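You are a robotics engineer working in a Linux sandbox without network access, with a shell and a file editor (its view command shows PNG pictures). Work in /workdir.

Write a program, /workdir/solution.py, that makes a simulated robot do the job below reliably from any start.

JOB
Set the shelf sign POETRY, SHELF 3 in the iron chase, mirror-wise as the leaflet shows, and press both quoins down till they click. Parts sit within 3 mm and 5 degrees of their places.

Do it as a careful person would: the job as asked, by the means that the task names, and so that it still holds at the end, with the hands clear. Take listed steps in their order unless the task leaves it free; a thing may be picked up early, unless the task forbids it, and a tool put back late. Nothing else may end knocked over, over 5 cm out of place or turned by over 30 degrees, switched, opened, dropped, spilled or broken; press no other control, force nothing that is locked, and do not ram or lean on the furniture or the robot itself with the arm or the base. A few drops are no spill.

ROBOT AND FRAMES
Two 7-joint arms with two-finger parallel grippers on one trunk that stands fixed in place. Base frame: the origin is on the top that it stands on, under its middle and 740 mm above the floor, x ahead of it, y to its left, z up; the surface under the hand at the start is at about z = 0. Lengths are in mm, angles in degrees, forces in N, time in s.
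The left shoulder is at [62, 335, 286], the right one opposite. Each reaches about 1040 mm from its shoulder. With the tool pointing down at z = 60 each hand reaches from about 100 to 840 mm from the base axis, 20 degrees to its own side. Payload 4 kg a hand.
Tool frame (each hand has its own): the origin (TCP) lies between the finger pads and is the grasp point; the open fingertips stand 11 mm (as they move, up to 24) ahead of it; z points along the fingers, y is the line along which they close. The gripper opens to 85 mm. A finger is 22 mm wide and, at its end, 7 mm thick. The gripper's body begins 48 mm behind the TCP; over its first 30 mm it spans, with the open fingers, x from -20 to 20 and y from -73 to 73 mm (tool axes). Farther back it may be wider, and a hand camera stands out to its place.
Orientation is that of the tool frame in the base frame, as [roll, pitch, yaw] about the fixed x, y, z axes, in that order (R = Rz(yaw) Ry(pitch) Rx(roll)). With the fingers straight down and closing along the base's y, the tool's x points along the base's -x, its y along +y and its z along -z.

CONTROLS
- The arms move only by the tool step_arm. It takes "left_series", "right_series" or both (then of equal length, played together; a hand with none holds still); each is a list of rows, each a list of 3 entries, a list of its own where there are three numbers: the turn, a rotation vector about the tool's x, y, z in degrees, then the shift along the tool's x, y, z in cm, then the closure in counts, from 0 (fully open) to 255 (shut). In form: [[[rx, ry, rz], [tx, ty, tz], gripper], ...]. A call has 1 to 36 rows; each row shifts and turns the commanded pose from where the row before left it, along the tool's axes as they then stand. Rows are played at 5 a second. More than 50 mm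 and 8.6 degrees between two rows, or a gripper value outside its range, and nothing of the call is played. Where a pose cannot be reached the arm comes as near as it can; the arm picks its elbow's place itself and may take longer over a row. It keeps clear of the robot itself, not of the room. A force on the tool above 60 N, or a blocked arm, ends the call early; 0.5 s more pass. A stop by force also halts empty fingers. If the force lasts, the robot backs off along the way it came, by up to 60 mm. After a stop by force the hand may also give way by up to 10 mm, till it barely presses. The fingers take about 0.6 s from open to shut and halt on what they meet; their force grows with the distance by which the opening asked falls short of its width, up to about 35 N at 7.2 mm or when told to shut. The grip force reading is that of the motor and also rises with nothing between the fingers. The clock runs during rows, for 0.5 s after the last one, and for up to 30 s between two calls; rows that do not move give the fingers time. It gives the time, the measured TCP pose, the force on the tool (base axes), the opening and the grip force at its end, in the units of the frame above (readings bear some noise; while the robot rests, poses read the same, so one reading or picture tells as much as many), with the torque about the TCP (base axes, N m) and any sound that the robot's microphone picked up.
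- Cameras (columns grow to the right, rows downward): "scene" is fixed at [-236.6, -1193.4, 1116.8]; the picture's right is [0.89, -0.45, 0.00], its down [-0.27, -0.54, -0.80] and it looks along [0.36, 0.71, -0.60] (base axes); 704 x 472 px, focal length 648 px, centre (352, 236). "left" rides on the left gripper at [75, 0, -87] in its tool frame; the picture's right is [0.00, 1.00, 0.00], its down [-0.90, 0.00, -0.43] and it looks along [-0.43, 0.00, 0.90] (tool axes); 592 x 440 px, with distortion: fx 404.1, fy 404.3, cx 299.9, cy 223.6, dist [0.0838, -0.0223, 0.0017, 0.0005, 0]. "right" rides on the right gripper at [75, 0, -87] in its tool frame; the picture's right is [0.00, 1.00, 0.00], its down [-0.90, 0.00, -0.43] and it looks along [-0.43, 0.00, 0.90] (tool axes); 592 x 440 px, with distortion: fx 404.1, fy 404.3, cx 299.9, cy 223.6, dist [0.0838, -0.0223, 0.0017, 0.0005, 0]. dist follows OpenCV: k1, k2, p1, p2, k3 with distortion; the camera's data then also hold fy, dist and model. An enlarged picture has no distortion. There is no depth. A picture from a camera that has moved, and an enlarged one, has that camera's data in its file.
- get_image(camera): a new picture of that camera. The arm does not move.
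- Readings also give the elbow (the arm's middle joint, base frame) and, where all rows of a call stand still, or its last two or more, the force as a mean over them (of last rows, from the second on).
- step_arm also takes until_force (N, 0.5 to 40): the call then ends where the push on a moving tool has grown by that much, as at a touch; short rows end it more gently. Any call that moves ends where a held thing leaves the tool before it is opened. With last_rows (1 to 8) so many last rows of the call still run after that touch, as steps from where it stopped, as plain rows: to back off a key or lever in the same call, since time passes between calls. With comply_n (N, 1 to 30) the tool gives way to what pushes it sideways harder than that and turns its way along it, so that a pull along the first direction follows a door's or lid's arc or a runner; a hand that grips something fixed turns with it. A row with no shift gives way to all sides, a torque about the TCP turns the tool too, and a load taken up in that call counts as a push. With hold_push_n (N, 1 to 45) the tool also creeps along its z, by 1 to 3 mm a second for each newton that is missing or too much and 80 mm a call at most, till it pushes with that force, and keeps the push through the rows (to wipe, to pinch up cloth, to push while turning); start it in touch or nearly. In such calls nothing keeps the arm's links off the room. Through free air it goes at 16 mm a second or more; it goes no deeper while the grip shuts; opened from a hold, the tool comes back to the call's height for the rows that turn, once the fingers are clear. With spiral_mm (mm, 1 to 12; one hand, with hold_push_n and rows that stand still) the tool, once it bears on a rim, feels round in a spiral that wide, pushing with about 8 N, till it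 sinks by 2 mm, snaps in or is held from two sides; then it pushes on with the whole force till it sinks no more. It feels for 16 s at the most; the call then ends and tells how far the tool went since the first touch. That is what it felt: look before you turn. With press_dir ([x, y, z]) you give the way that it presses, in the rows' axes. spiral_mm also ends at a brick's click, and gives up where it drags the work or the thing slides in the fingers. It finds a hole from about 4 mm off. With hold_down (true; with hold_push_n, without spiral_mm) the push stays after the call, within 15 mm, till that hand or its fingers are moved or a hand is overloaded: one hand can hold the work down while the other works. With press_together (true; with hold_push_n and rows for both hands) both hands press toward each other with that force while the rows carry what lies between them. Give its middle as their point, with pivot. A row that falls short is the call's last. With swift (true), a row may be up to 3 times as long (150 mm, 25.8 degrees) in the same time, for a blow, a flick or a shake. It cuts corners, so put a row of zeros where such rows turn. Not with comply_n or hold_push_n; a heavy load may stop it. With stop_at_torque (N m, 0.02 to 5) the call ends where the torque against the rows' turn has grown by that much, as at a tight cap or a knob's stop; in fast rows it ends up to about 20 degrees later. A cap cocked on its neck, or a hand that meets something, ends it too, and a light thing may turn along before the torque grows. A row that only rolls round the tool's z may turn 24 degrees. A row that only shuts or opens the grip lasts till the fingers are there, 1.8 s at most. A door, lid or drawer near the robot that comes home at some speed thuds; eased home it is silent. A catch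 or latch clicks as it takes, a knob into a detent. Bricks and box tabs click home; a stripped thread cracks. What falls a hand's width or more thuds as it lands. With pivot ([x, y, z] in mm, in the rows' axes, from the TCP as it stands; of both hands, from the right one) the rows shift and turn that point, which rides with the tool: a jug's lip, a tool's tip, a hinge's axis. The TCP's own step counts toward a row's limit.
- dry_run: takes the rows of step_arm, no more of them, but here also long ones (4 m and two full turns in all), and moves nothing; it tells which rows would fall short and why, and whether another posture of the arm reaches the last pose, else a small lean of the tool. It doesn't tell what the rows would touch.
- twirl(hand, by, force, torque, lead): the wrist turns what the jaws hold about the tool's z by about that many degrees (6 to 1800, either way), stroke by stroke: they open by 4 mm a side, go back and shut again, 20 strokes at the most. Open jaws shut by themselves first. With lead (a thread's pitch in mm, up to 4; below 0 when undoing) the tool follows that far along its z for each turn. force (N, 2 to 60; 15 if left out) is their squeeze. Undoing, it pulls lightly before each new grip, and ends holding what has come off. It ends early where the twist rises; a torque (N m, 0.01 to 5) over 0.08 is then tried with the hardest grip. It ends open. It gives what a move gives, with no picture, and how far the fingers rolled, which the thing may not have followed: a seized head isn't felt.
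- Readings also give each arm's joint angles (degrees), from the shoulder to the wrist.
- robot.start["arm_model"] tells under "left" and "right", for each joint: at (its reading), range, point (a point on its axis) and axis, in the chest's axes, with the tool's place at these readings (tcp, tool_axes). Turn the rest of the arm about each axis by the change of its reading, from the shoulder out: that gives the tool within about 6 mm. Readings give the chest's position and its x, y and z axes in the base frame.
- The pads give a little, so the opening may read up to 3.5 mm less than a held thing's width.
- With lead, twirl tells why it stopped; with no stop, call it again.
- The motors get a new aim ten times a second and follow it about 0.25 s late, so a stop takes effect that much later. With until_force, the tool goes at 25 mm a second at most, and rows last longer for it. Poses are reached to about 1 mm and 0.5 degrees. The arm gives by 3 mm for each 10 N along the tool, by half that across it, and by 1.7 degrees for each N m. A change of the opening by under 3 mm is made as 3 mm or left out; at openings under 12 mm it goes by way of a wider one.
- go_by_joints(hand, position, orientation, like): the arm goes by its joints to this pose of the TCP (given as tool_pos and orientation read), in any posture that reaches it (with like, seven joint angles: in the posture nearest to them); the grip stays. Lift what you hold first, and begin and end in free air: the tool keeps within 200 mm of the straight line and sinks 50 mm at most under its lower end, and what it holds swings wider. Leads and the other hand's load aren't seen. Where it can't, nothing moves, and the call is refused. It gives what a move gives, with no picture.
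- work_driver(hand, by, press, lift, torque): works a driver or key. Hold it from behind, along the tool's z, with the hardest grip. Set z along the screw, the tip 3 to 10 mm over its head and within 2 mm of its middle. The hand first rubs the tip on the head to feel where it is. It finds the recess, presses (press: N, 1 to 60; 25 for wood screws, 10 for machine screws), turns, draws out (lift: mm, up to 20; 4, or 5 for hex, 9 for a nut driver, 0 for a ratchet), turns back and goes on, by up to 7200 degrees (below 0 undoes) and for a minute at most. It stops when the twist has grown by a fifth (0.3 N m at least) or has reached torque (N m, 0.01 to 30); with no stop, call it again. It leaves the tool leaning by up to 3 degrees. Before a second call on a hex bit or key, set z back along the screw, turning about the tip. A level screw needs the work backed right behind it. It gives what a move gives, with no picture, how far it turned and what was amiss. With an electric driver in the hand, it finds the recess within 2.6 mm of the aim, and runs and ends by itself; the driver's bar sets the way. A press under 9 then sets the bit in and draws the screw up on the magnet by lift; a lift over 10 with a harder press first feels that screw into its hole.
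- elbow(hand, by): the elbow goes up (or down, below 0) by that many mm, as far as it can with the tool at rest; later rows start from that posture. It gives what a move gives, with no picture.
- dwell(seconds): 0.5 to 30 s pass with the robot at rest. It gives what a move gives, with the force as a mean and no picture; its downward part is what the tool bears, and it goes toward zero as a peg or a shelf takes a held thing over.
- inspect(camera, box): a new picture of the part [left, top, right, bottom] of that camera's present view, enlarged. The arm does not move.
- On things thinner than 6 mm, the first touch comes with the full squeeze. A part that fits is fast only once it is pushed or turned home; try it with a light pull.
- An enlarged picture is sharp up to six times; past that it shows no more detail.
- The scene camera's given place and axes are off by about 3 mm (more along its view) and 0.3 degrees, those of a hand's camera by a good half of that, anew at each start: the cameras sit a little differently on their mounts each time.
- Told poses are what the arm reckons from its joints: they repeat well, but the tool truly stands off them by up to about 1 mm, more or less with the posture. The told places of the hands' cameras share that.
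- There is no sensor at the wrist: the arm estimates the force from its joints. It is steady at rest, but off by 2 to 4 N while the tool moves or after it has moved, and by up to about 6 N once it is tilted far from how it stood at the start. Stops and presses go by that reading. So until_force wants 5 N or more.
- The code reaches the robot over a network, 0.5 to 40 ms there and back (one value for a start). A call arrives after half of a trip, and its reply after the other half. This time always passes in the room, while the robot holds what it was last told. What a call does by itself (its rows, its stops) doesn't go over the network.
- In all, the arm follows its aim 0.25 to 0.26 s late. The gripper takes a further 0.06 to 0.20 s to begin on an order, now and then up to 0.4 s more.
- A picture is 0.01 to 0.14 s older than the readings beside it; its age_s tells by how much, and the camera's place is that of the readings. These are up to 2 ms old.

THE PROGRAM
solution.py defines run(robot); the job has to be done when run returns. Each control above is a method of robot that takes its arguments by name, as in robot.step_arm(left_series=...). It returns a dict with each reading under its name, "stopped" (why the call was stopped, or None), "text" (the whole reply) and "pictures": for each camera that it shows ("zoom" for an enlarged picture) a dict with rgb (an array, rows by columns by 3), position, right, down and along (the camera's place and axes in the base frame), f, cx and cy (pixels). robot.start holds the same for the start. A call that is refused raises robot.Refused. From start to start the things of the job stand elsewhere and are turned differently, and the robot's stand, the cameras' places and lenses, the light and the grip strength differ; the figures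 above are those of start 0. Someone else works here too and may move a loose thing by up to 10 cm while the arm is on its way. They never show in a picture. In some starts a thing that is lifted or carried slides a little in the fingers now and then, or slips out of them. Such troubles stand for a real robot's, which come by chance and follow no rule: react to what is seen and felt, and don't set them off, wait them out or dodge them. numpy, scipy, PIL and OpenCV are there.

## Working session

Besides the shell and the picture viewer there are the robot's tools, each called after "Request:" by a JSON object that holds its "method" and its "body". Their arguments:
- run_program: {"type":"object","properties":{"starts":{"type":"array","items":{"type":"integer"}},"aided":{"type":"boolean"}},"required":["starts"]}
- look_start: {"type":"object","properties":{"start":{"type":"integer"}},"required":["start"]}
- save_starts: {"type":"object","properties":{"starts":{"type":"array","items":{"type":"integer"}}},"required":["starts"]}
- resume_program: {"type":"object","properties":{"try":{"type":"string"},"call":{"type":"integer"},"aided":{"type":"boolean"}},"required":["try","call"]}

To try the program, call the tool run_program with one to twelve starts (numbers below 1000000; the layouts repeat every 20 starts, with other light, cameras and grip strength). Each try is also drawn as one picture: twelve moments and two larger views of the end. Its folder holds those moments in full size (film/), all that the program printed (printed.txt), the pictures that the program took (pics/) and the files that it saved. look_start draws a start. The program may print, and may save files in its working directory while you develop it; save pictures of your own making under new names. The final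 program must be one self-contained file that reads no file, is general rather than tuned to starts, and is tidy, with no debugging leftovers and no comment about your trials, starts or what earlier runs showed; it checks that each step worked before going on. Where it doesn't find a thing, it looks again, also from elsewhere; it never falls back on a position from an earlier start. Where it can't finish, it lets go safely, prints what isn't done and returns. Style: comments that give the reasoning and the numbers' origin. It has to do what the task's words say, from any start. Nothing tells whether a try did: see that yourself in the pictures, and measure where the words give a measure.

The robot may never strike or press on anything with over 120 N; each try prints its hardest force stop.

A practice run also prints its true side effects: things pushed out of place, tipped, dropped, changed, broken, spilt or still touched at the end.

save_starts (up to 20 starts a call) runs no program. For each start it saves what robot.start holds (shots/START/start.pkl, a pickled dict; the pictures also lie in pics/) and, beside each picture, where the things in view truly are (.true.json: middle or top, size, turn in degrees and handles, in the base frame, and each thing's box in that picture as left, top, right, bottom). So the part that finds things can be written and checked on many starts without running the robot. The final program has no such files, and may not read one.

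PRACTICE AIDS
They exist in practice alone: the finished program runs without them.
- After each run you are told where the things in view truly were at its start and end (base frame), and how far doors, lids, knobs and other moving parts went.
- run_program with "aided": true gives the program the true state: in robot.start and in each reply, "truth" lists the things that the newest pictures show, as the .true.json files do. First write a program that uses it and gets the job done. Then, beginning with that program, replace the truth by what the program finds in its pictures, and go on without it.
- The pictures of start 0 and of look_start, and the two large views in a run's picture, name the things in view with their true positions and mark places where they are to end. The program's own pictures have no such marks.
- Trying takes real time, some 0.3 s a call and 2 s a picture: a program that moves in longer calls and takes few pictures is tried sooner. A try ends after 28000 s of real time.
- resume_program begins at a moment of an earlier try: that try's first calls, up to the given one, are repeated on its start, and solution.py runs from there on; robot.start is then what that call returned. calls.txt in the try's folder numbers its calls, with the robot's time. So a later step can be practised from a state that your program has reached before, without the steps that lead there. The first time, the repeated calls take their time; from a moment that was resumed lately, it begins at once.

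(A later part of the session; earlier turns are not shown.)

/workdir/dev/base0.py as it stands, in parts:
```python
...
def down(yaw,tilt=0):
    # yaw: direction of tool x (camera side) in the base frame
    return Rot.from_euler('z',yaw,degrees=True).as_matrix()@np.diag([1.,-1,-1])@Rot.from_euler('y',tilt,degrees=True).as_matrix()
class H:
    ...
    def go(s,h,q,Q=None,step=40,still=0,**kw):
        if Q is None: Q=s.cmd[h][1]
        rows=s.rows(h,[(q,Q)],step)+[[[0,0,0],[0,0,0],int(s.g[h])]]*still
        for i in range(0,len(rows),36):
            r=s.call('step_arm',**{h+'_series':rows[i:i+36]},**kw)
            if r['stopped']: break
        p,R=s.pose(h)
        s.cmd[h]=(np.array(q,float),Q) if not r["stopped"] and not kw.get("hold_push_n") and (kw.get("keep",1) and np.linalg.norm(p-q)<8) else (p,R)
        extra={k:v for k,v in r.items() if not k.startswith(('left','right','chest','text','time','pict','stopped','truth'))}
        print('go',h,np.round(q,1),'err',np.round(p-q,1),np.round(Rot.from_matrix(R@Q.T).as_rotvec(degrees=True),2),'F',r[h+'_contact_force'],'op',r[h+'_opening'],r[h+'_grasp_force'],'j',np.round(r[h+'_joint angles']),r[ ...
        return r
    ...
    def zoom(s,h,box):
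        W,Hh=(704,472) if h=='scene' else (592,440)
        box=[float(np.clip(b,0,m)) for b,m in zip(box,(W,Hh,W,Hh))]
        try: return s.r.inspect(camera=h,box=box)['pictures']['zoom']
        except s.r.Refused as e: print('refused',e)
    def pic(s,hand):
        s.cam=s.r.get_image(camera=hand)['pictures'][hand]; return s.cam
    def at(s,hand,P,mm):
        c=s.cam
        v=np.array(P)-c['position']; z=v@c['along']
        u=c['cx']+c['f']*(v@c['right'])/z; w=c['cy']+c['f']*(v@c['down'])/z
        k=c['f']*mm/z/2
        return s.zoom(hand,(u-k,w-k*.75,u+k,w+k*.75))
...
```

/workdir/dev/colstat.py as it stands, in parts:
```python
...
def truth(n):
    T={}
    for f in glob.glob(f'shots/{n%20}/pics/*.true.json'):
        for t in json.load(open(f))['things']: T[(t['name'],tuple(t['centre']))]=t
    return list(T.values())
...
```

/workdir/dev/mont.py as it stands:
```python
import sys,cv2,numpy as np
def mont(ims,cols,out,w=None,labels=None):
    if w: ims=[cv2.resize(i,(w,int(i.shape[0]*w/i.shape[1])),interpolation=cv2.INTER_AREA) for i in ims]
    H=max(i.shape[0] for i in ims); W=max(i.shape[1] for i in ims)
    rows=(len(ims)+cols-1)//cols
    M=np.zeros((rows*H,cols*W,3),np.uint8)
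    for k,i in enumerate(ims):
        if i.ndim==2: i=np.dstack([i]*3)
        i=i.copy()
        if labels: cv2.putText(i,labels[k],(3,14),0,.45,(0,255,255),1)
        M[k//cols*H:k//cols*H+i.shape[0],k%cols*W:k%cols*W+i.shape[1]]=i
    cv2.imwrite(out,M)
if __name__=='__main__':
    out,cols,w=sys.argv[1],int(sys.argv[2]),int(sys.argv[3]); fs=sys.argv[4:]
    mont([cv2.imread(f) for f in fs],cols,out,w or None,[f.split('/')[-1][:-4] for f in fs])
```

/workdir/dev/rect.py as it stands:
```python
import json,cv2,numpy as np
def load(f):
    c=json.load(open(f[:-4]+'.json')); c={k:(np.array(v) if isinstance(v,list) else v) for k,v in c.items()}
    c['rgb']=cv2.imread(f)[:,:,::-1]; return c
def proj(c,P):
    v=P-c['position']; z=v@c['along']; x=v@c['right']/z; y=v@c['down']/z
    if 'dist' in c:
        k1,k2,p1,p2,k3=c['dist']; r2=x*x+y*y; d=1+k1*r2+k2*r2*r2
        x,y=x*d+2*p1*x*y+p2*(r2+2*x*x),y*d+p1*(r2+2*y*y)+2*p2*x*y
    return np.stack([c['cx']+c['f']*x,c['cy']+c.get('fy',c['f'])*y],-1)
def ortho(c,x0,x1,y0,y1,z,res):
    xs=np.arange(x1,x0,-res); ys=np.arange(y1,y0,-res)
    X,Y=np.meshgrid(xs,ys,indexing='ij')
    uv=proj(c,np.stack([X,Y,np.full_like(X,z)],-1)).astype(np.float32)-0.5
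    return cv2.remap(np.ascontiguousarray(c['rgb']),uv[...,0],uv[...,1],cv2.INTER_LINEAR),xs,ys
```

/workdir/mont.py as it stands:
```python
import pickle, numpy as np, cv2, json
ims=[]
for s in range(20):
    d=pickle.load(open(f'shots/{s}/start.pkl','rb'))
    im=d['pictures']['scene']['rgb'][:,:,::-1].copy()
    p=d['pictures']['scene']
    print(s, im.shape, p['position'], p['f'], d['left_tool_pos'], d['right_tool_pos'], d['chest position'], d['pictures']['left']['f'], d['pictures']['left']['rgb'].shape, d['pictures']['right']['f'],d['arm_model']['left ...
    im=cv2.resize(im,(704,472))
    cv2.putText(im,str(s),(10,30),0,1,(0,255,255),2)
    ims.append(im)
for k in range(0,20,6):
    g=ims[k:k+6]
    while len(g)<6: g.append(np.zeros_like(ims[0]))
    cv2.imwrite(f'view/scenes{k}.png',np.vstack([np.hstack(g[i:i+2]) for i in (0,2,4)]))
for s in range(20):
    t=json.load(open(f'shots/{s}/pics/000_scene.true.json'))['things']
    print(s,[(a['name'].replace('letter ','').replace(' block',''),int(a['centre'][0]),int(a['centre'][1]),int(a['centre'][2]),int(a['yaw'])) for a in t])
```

View /workdir/view/a.png

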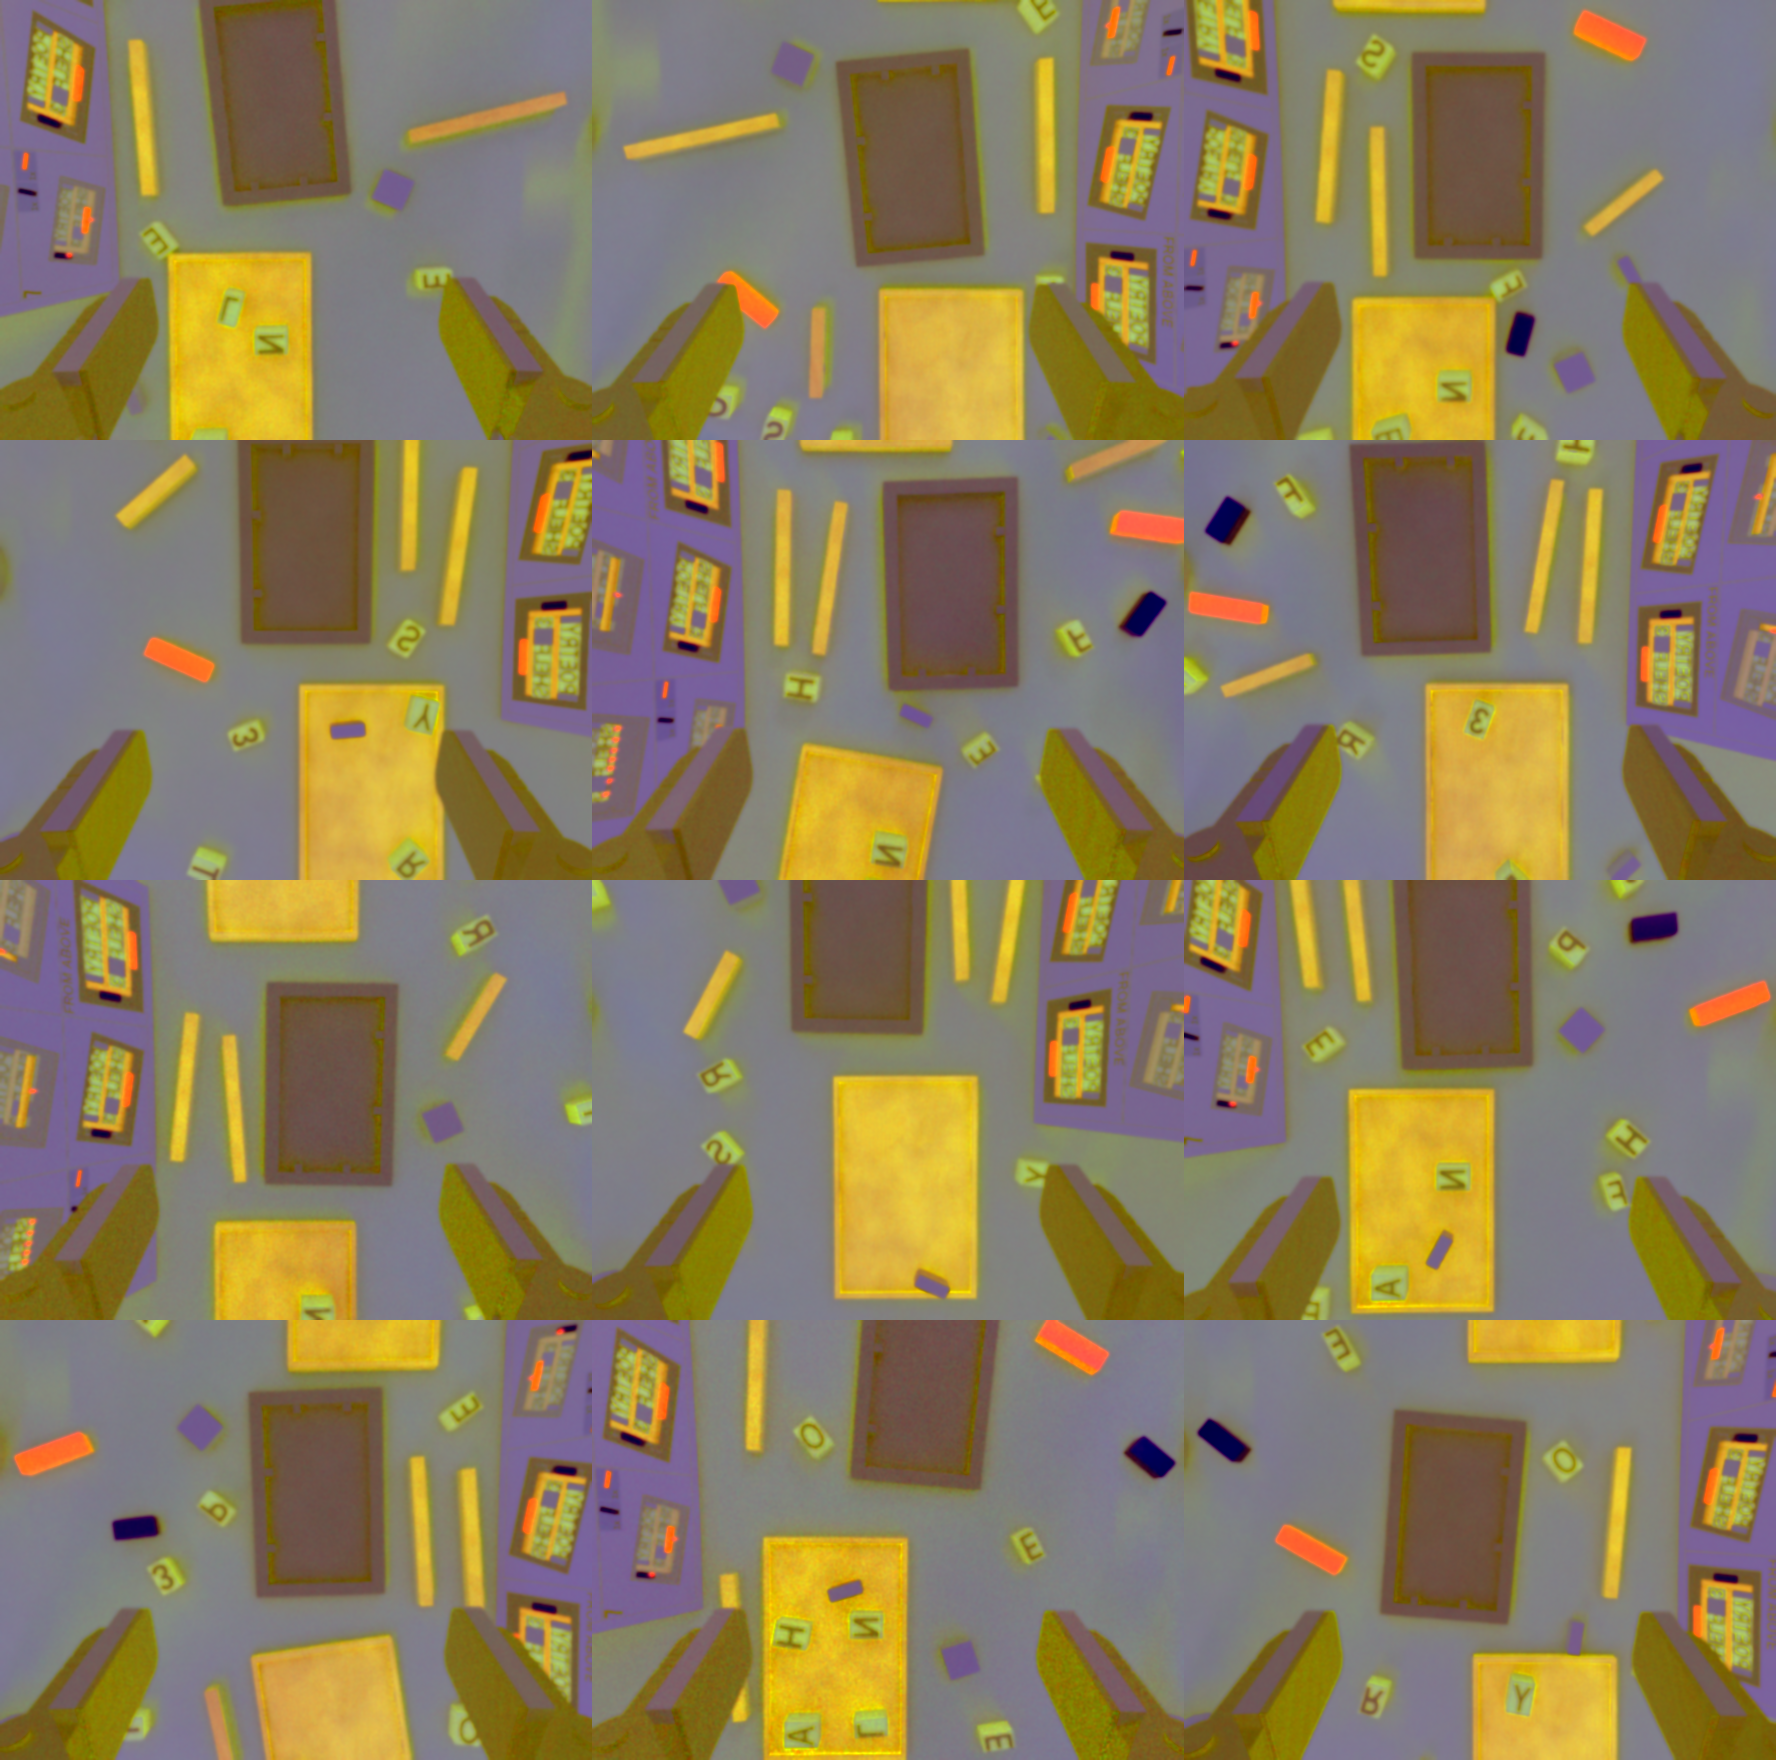

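```bash
cd /workdir; python3 - <<'E'
import pickle,cv2,sys,numpy as np
sys.path.insert(0,'dev')
from mont import mont
d=pickle.load(open('runs/010_start100/data.pkl','rb'))
a=cv2.resize(d[2][1]['rgb'][270:440,0:200,::-1],None,fx=4,fy=4,interpolation=cv2.INTER_CUBIC)
b=cv2.resize(d[3][1]['rgb'][80:420,0:200,::-1],None,fx=2,fy=2,interpolation=cv2.INTER_CUBIC)
g=lambda i:(255*(i/255.)**.6).astype(np.uint8)
cv2.imwrite('view/a.png',np.hstack([g(a),g(b)]))
E
python3 dev/mont.py view/b.png 4 440 runs/008_start12/pics/{076,081,083,085,098,117}_zoom.png runs/009_start12/pics/{045,054,061,065,069,071}_zoom.png
```

```text
(no output)
```

View /workdir/view/a.png

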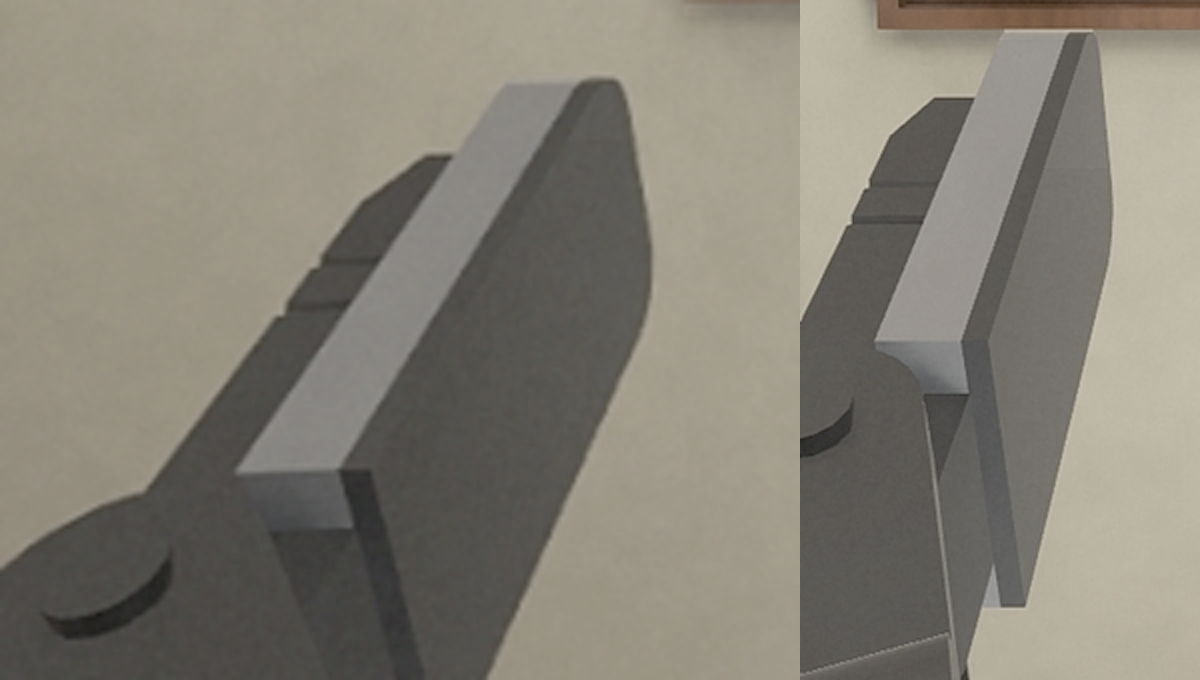

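View /workdir/view/b.png

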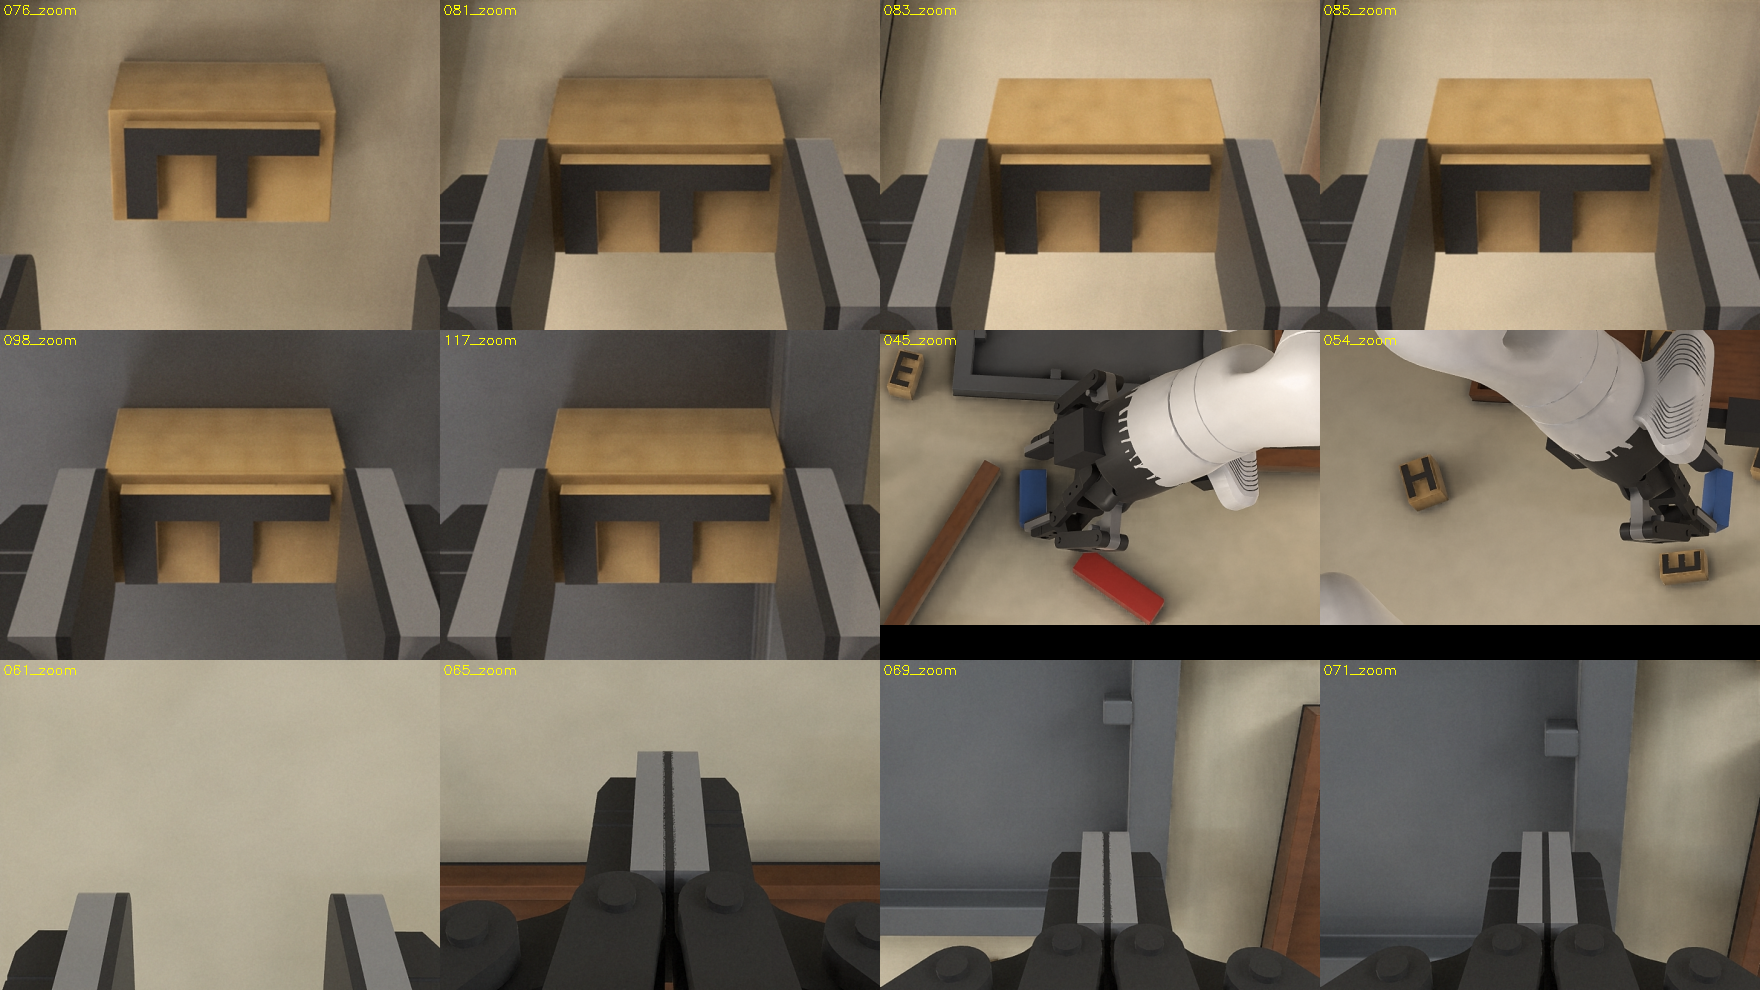

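```bash
mkdir -p /workdir/src; cd /workdir; cat > src/20_geometry.py <<'E'


# ---------------------------------------------------------------------------
# Geometry. A frame is a 4 x 4 matrix; a box is (frame of its middle, size).
# ---------------------------------------------------------------------------

X, Y, Z = np.eye(3)


def spin(axis, degrees):
    return Rotation.from_rotvec(np.asarray(axis, float) * degrees, degrees=True).as_matrix()


def frame(place=(0, 0, 0), axes=np.eye(3)):
    result = np.eye(4)
    result[:3, :3], result[:3, 3] = axes, place
    return result


def shifted(pose, by):
    """The pose moved by a vector of the frame that it is given in."""
    return frame(by) @ pose


def carry(pose, points):
    return np.asarray(points, float) @ pose[:3, :3].T + pose[:3, 3]


def angle_between(a, b):
    return np.degrees(Rotation.from_matrix(a[:3, :3].T @ b[:3, :3]).magnitude())


def heading(vector):
    return np.degrees(np.arctan2(vector[1], vector[0]))


def wrapped(degrees):
    return (degrees + 180) % 360 - 180


def box_between(low, high):
    low, high = np.array(low, float), np.array(high, float)
    return frame((low + high) / 2), np.abs(high - low)


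def moved(pose, boxes):
    return [(pose @ middle, size) for middle, size in boxes]


def corners(box):
    return carry(box[0], np.array(list(itertools.product((-.5, .5), repeat=3))) * box[1])


def clearance(first, second, enough=40.):
    """The least gap between two sets of boxes (separating axes; < 0 is overlap)."""
    if not first or not second:
        return enough
    (pose_a, size_a), (pose_b, size_b) = (map(np.array, zip(*s)) for s in (first, second))
    apart = pose_a[:, None, :3, 3] - pose_b[None, :, :3, 3]
    radii = (np.linalg.norm(size_a, axis=1)[:, None] + np.linalg.norm(size_b, axis=1)) / 2
    i, j = np.nonzero(np.linalg.norm(apart, axis=2) - radii < enough)
    if not len(i):
        return enough
    a, b = (pose[k, :3, :3].transpose(0, 2, 1) for pose, k in ((pose_a, i), (pose_b, j)))
    axes = np.concatenate([a, b, np.cross(a[:, :, None], b[:, None]).reshape(-1, 9, 3)], 1)
    length = np.linalg.norm(axes, axis=2)
    gap = np.abs(axes @ apart[i, j, :, None])
    for own, size in ((a, size_a[i]), (b, size_b[j])):
        gap -= np.abs(axes @ own.transpose(0, 2, 1)) @ size[:, :, None] / 2
    gap = np.where(length > 1e-3, gap[..., 0] / np.maximum(length, 1e-3), -np.inf)
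    return min(enough, gap.max(1).min())


def behind(boxes, eye, points, margin=0.):
    """Which points the boxes, grown by the margin, hide from the eye."""
    hidden = np.zeros(points.shape[:-1], bool)
    for pose, size in boxes:
        start = (eye - pose[:3, 3]) @ pose[:3, :3]
        ray = (points - eye) @ pose[:3, :3] + 1e-9
        one, other = ((side * (size / 2 + margin) - start) / ray for side in (-1, 1))
        enter, leave = np.minimum(one, other).max(-1), np.maximum(one, other).min(-1)
        hidden |= (enter < leave) & (enter < 1) & (leave > 0)
    return hidden
E
cat > src/40_view.py <<'E'


# ---------------------------------------------------------------------------
# Pictures, and fitting a model's edges to them
# ---------------------------------------------------------------------------

class View:
    """One undistorted picture, with the camera's place and what blocks its sight."""

    def __init__(self, picture, eye, blockers=()):
        self.eye, self.blockers = np.array(eye, float), list(blockers)
        self.axes = np.array([picture['right'], picture['down'], picture['along']], float)
        self.focal = picture['f']
        self.centre = np.array([picture['cx'], picture['cy']]) - .5
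        # Logarithms turn light and exposure into offsets, so that the two colour
        # ratios show the material and hardly the shadows. The 8 tames dark grain.
        smooth = cv2.GaussianBlur(np.asarray(picture['rgb'], np.float32), (0, 0), .9)
        red, green, blue = cv2.split(np.log(smooth + 8))
        self.colour = cv2.merge([red - green, green - blue, green])
        # A step in the ratios counts double: shadows make steps in brightness only.
        weighted = self.colour * np.float32([2, 2, 1])
        self.slopes = [cv2.Sobel(weighted, cv2.CV_32F, 1 - k, k, scale=1 / 8) for k in (0, 1)]

    def project(self, points):
        local = (points - self.eye) @ self.axes.T
        return self.centre + self.focal * local[..., :2] / np.maximum(local[..., 2:], 1)

    def sees(self, points, blockers=(), margin=1.):
        pixels = self.project(points)
        inside = (pixels > 2) & (pixels < np.array(self.colour.shape[1::-1]) - 3)
        return inside.all(-1) & ~behind(self.blockers + list(blockers), self.eye, points, margin)

    @staticmethod
    def sample(image, pixels):
        return cv2.remap(image, pixels.astype(np.float32), None, cv2.INTER_LINEAR,
                         borderMode=cv2.BORDER_REPLICATE)

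    def colour_at(self, points):
        return self.sample(self.colour, self.project(points))

    def edge_strength(self, pixels, normals, inked):
        """0..1 for the step across the normals; an inked edge has to get lighter."""
        across = sum(self.sample(slope, pixels) * normals[:, None, k, None]
                     for k, slope in enumerate(self.slopes))
        step = np.where(inked[:, None], np.maximum(across[..., 2], 0) / 2,
                        np.linalg.norm(across, axis=2))
        return step / (step + EDGE_STEP)


class Outline:
    """Points along a model's edges, each with the normals of the two faces there."""

    def __init__(self, edges, spacing):
        rows = []
        for start, end, face, other_face, inked in edges:
            start, end = np.array(start, float), np.array(end, float)
            length = np.linalg.norm(end - start)
            count = max(1, round(length / spacing))
            rows += [(start + (end - start) * (k + .5) / count, (end - start) / length,
                      (face, other_face), inked) for k in range(count)]
        self.points, self.along, self.faces, self.inked = map(np.array, zip(*rows))

    def shown(self, view, pose, blockers):
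        """The points in sight: where they are, their normals in the picture, their ink."""
        points = carry(pose, self.points)
        sight = (view.eye - points) @ pose[:3, :3]
        sight /= np.linalg.norm(sight, axis=1, keepdims=True)
        facing = (self.faces @ sight[:, :, None])[..., 0].max(1) > .08
        keep = facing & view.sees(points, blockers)
        points = points[keep]
        along = view.project(points + self.along[keep] @ pose[:3, :3].T) - view.project(points)
        along /= np.linalg.norm(along, axis=1, keepdims=True) + 1e-9
        return points, along[:, ::-1] * (-1, 1), self.inked[keep]


def ring(points, z, face=Z, inked=False):
    """The edges of a closed polygon at height z."""
    return [((*a, z), (*b, z), face, face, inked)
            for a, b in zip(points, [*points[1:], points[0]])]


def rectangle(width, length):
    return [(x * width / 2, y * length / 2) for x, y in ((-1, -1), (1, -1), (1, 1), (-1, 1))]


def box_edges(box):
    pose, size = box
    edges = []
    for along, one, other in ((X, Y, Z), (Y, Z, X), (Z, X, Y)):
        for a, b in itertools.product((one, -one), (other, -other)):
            ends = carry(pose, [(a + b + end * along) * size / 2 for end in (-1, 1)])
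            edges.append((*ends, a, b, False))
    return edges


def on_table(mm, degrees):
    """The freedoms of a thing at rest: (is it a turn, axis, how far to search)."""
    return [(False, X, mm), (False, Y, mm), (True, Z, degrees)]


def fit(views, outline, pose, freedoms, blockers=(), rounds=4):
    """The pose near this one that lays the outline on edges, and its score (0..1).

    Each round reads the edge strength along every point's normal once and then
    scores a whole grid of poses by table look-up. The readings are widened to the
    grid's pitch, so that no edge is stepped over; the next grid is a third as wide.
    """
    def nudge(amounts):
        result = pose.copy()
        for (turns, axis, _), amount in zip(freedoms, amounts):
            if turns:
                result[:3, :3] = spin(axis, amount) @ result[:3, :3]
            else:
                result[:3, 3] += axis * amount
        return result

    reach = np.array([freedom[2] for freedom in freedoms], float)
    grid = np.array(list(itertools.product(np.linspace(-1, 1, 9), repeat=len(reach))))
    score = 0.
    for _ in range(rounds):
        total, count = np.zeros(len(grid)), 0
        probes = [nudge(amounts) @ np.linalg.inv(pose) for amounts in np.diag(reach) / 10]
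        for view in views:
            points, normals, inked = outline.shown(view, pose, blockers)
            if len(points) < 8:
                continue
            pixels = view.project(points)
            rates = np.array([((view.project(carry(probe, points)) - pixels) * normals).sum(1)
                              for probe in probes]) * 10
            widest = np.abs(rates).sum(0)
            pitch = np.clip(widest.max() / 60, .1, 1)
            half = int(widest.max() / pitch) + 2
            offsets = np.arange(-half, half + 1) * pitch
            strength = view.edge_strength(pixels[:, None] + offsets[:, None] * normals[:, None],
                                          normals, inked)
            strength = maximum_filter1d(strength, 2 * int(widest.mean() / 10 / pitch) + 1)
            columns = np.rint(grid @ rates / pitch).astype(int) + half
            total += strength[np.arange(len(points)), columns].sum(1)
            count += len(points)
        if not count:
            return pose, 0.
        # The slight pull to the middle leaves alone what the edges in sight don't fix.
        best = np.argmax(total / count - .004 * (grid ** 2).sum(1) * reach[0] / freedoms[0][2])
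        pose, score = nudge(grid[best] * reach), total[best] / count
        reach /= 3
    return pose, score
E
cat > dev/lib.py <<'E'
import itertools,cv2,numpy as np,glob,pickle,json,sys
from scipy.ndimage import maximum_filter1d
from scipy.spatial.transform import Rotation
np.set_printoptions(suppress=True,precision=2,linewidth=200)
EDGE_STEP=.03
for f in ('20_geometry','40_view'): exec(open(f'/workdir/src/{f}.py').read())
def undist(c):
    if 'dist' not in c: return c
    K=np.array([[c['f'],0,c['cx']-.5],[0,c['fy'],c['cy']-.5],[0,0,1]]); K2=K.copy(); K2[1,1]=c['f']
    d=dict(c); d['rgb']=cv2.undistort(np.ascontiguousarray(c['rgb']),K,np.array(c['dist']),None,K2); del d['dist']; return d
def tool(r,h): return frame(r[h+'_tool_pos'],Rotation.from_euler('xyz',r[h+'_orientation'],degrees=True).as_matrix())
def draw(rgb,view,outline,pose,k=1,blockers=(),im=None,col=(0,255,0)):
    if im is None: im=cv2.resize(np.ascontiguousarray(rgb[:,:,::-1]),None,fx=k,fy=k,interpolation=cv2.INTER_CUBIC)
    p,n,i=outline.shown(view,pose,blockers)
    for u in view.project(p): cv2.circle(im,tuple(np.rint(((u+.5)*k-.5)*16).astype(int)),12,col,-1,cv2.LINE_AA,4)
    return im
E
cat > dev/fing.py <<'E'
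sys_path=__import__('sys').path; sys_path.insert(0,'/workdir/dev')
from lib import *
from mont import mont
def pad(yi,yo,zt,zb,x=11):
    E=[]
    for s in(1,-1):
        q=[(x,s*yi,zb),(x,s*yi,zt-3),(x,s*yo,zt-3),(x,s*yo,zb)]
        E+=[(q[0],q[1],X,X,False),(q[2],q[3],X,X,False)]+[(q[3],q[0],X,X,False)]*3+[((x,s*yi,zt),(x,s*yo,zt),X,X,False)]*2
    return Outline(E,1.)
V=[]
for s in range(20):
    d=pickle.load(open(f'shots/{s}/start.pkl','rb'))
    for h in('left','right'):
        T=tool(d,h); c=undist(d['pictures'][h]); c=dict(c)
        for k in('right','down','along'): c[k]=np.array(c[k])@T[:3,:3]
        V.append((View(c,(75,0,-86.8)),c['rgb'],d[h+'_opening']))
par=np.array([43.9,50.,10.,-27.5])
fr=lambda r:[(False,a,r) for a in(X,Y,Z)]
for it in range(3):
    O=pad(*par); P=[fit([v],O,np.eye(4),fr(7),rounds=5) for v,_,_ in V]
    t=np.array([p[0][:3,3] for p in P]); print(par,'mean',t.mean(0),'sd',t.std(0),'max',abs(t).max(0),'score',np.mean([p[1] for p in P]),np.min([p[1] for p in P]))
    for k in range(4):
        best=[]
        for dv in np.arange(-1.5,1.6,.1):
            q=par.copy(); q[k]+=dv; O=pad(*q); sc=0
            for (v,_,_),(T,_) in zip(V,P):
                p,n,i=O.shown(v,T,()); sc+=v.edge_strength(v.project(p)[:,None],n,i).mean()
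            best.append((sc,dv))
        par[k]+=max(best)[1]
print(par,[o for _,_,o in V][:6])
O=pad(*par)
mont([draw(V[k][1],V[k][0],O,P[k][0],3)[780:1260,200:1650] for k in (0,7,20)],1,'view/a.png')
E
time python3 dev/fing.py
```

```text
[ 43.9  50.   10.  -27.5] mean [-0.18  0.06 -1.64] sd [1.09 1.04 3.03] max [2.85 2.59 9.87] score 0.718022050304063 0.685078596713946
[ 44.2  49.6  10.1 -27.5] mean [-0.17  0.06 -1.62] sd [1.11 1.04 2.91] max [2.85 2.59 9.96] score 0.7776733560180389 0.7426681830560414
[ 44.2  49.6  10.1 -27.5] mean [-0.17  0.06 -1.62] sd [1.11 1.04 2.91] max [2.85 2.59 9.96] score 0.7776733560180389 0.7426681830560414
[ 44.2  49.6  10.1 -27.5] [85.3, 85.3, 85.0, 85.0, 85.2, 85.2]
real	0m4.327s
user	0m3.993s
sys	0m0.506s
```

View /workdir/view/a.png

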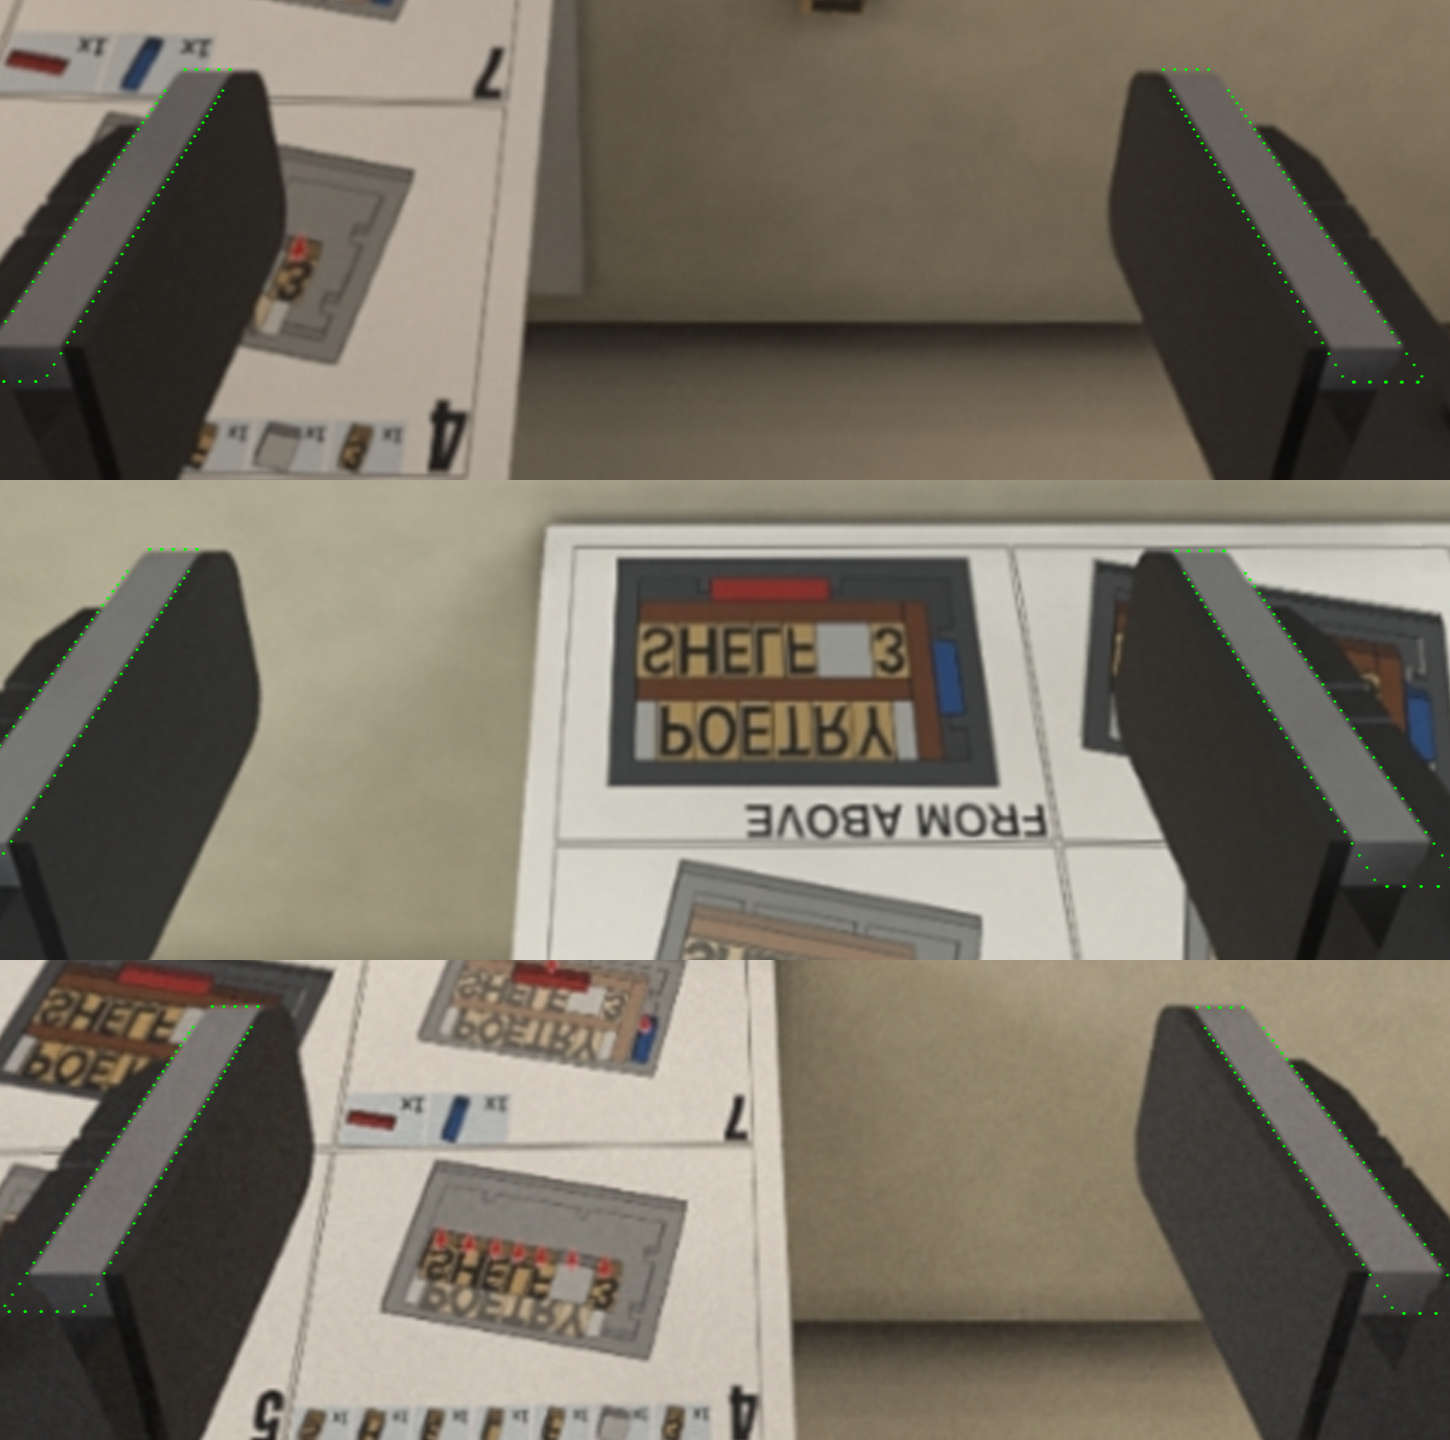

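```bash
cd /workdir; sed -i 's/par=np.array(\[43.9,50.,10.,-27.5\])/par=np.array([44.2,49.6,11.,-24.])/' dev/fing.py; python3 dev/fing.py
```

```text
[ 44.2  49.6  11.  -24. ] mean [-0.18  0.06 -2.39] sd [1.08 1.03 1.95] max [2.9  2.59 6.46] score 0.8435622875282867 0.8148031094632265
[ 44.3  49.6  10.2 -23.9] mean [-0.18  0.06 -2.39] sd [1.09 1.04 1.95] max [2.9  2.61 6.46] score 0.8562196227711139 0.8304215460408304
[ 44.3  49.6  10.2 -23.9] mean [-0.18  0.06 -2.39] sd [1.09 1.04 1.95] max [2.9  2.61 6.46] score 0.8562196227711141 0.8304215460408304
[ 44.3  49.6  10.2 -23.9] [85.3, 85.3, 85.0, 85.0, 85.2, 85.2]
```

```bash
cd /workdir; python3 - <<'E'
import sys; sys.path.insert(0,'dev')
from colstat import truth
for t in truth(0): print(t['name'],t['centre'],t['yaw'])
E
cp dev/base0.py solution.py; cat >> solution.py <<'E'
import pickle,sys
sys.path.insert(0,'/workdir/dev')
def run(robot):
    from colstat import truth
    h=H(robot); data=[]
    for hand,s in (('left',1),('right',-1)):
        j7=h.last[hand+'_joint angles'][6]
        p=h.cmd[hand][0]
        az=np.degrees(np.arctan2(p[1]-335*s,p[0]-62)); yaw=az-s*j7; yaw=180+360*np.round((yaw-180)/360)
        h.go(hand,[p[0],p[1],340])
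        for y in np.linspace(yaw,-90*s,4)[1:]: h.go(hand,[380,450*s,340],down(y))
        data.append((hand,'fingers',h.zoom(hand,(0,0,592,440)),dict(h.last)))
    T=[(t['name'],t['centre'],t['size'],t['yaw']) for t in truth(0)]
    names={t[0] for t in T}
    extra=[('3',(511,-304,12),(21,34,23),0),('red',(240,63,8),(70,20,15),0),('blue',(188,391,8),(43,20,15),0),('short',(281,-76,8),(96,14,17),0),('A',(460,495,18),(25,34,23),0),('N',(390,380,18),(25,34,23),0),
      ('long2',(537,170,8),(159,14,17),0),('tray',(418,-145,8),(245,155,17),0),('trayc',(345,-25,8),(40,40,17),0)]
    T=[t for t in T+extra if t[1][0]<600]
    for hand,s in (('left',1),('right',-1)):
        mine=[t for t in T if (t[1][1]*s>0)!=(np.hypot(t[1][0]-62,abs(t[1][1])-335)<200 and abs(t[1][1])<250)]
        for name,c,size,yaw in sorted(mine,key=lambda t:-t[1][1]*s):
            big=max(size[:2]); z=280 if big<100 else 330
            R=down(-90*s,25.5); cam=np.array([min(c[0],560),c[1],z],float)
            if np.hypot(c[0]-62,c[1]-335*s)<200: cam[2]=400
            h.go(hand,cam-R@[75,0,-87],R); h.pic(hand)
            data.append((hand,name,h.at(hand,[c[0],c[1],c[2]+10],big*1.45+12),dict(h.last),c,size,yaw))
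        h.go(hand,[380,450*s,340],down(-90*s))
    pickle.dump(data,open('data.pkl','wb'))
    print(' '*2000)
E
```

```text
iron chase [365.0, 130.0, 8.0] -90.0
narrow quad [153.0, 169.0, 9.0] 36.0
letter p block [201.0, -149.0, 12.0] -122.0
letter o block [149.0, 113.0, 12.0] 93.0
letter e block [616.0, 404.0, 12.0] 86.0
letter t block [249.0, 217.0, 12.0] -47.0
letter r block [391.0, -201.0, 18.0] 149.0
letter y block [472.0, -232.0, 18.0] 132.0
narrow quad [347.0, -337.0, 9.0] 157.0
long reglet [487.0, 105.0, 9.0] -94.0
letter s block [592.0, -138.0, 12.0] -76.0
letter h block [534.0, 329.0, 12.0] -173.0
letter e block [276.0, 362.0, 12.0] 168.0
letter l block [201.0, 279.0, 12.0] -17.0
letter f block [348.0, 597.0, 12.0] -57.0
word space block [485.0, 238.0, 9.0] -165.0
```

Request:
{"method": "run_program", "body": {"starts": [0]}}

```text
start 0: the program ran to its end; ended at 41 s after 39 calls; force stops 0; side effects: none; picture: runs/011_start0/film.png
truly, at the start (base frame, mm): iron chase middle [365.0, 130.0, 8.0], turned -90.0 degrees; narrow quad middle [153.0, 169.0, 9.0], turned 36.0 degrees; letter p block middle [201.0, -149.0, 12.0], turned -122.0 degrees; letter o block middle [149.0, 113.0, 12.0], turned 93.0 degrees; letter e block middle [616.0, 404.0, 12.0], turned 86.0 degrees; letter t block middle [249.0, 217.0, 12.0], turned -47.0 degrees; letter r block middle [391.0, -201.0, 18.0], turned 149.0 degrees; letter y block middle [472.0, -232.0, 18.0], turned 132.0 degrees; narrow quad middle [347.0, -337.0, 9.0], turned 157.0 degrees; long reglet middle [487.0, 105.0, 9.0], turned -94.0 degrees; letter s block middle [592.0, -138.0, 12.0], turned -76.0 degrees; letter h block middle [534.0, 329.0, 12.0], turned -173.0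 degrees; letter e block middle [276.0, 362.0, 12.0], turned 168.0 degrees; letter l block middle [201.0, 279.0, 12.0], turned -17.0 degrees; letter f block middle [348.0, 597.0, 12.0], turned -57.0 degrees; word space block middle [485.0, 238.0, 9.0], turned -165.0 degrees
truly, at the end (base frame, mm): iron chase middle [365.0, 130.0, 8.0], turned -90.0 degrees; narrow quad middle [153.0, 169.0, 9.0], turned 36.0 degrees; letter p block middle [201.0, -149.0, 12.0], turned -122.0 degrees; letter o block middle [149.0, 113.0, 12.0], turned 93.0 degrees; letter e block middle [616.0, 404.0, 12.0], turned 86.0 degrees; letter t block middle [249.0, 217.0, 12.0], turned -47.0 degrees; letter r block middle [391.0, -201.0, 18.0], turned 149.0 degrees; letter y block middle [472.0, -232.0, 18.0], turned 132.0 degrees; narrow quad middle [347.0, -337.0, 9.0], turned 157.0 degrees; long reglet middle [487.0, 105.0, 9.0], turned -94.0 degrees; letter s block middle [592.0, -138.0, 12.0], turned -76.0 degrees; letter h block middle [534.0, 329.0, 12.0], turned -173.0 degrees; letter l block middle [201.0, 279.0, 12.0], turned -17.0 degrees; letter f block middle [348.0, 597.0, 12.0], turned -57.0 degrees; word space block middle [485.0, 238.0, 9.0], turned -165.0 degrees; figure three block middle [509.0, -303.0, 12.0], turned 161.0 degrees
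14.  15.  13. 113. -35.  57. 110.] None t 34.8 
go right [ 281.  -106.2  169.2] err [-1.  -0.3  0.2] [0. 0. 0.] F [-1.9, -1.4, 1.3] op 85.3 0.0 j [ 24.   7.   3. 137. -46.  35. 106.] None t 36.5 
go right [345.  -55.2 169.2] err [-0.2  0.7 -0.3] [-0.1   0.27  0.13] F [-1.8, -0.6, 0.3] op 85.3 0.0 j [ 31.  16.   6. 124. -44.  37.  99.] None t 37.8 
go right [ 380 -450  340] err [-0.5  0.3  0.3] [ 0.  -0.1  0.2] F [-0.6, -1.0, -0.5] op 85.3 0.1 j [  5.   4.  28.  97.  -2.  80. 113.] None t 40.6
```

```bash
cd /workdir; python3 - <<'E'
import sys; sys.path.insert(0,'dev')
from lib import *
from mont import mont
d=pickle.load(open('runs/011_start0/data.pkl','rb'))
mont([x[2]['rgb'][:,:,::-1] for x in d if x[1]!='fingers'],5,'view/a.png',390,[x[1] for x in d if x[1]!='fingers'])
print([(x[2]['f'],x[2]['cx'],x[2]['cy'],x[2]['rgb'].shape) for x in d if x[1]=='fingers'])
E
```

```text
[(416.9, 299.8, 226.0, (444, 592, 3)), (416.9, 299.8, 226.0, (444, 592, 3))]
```

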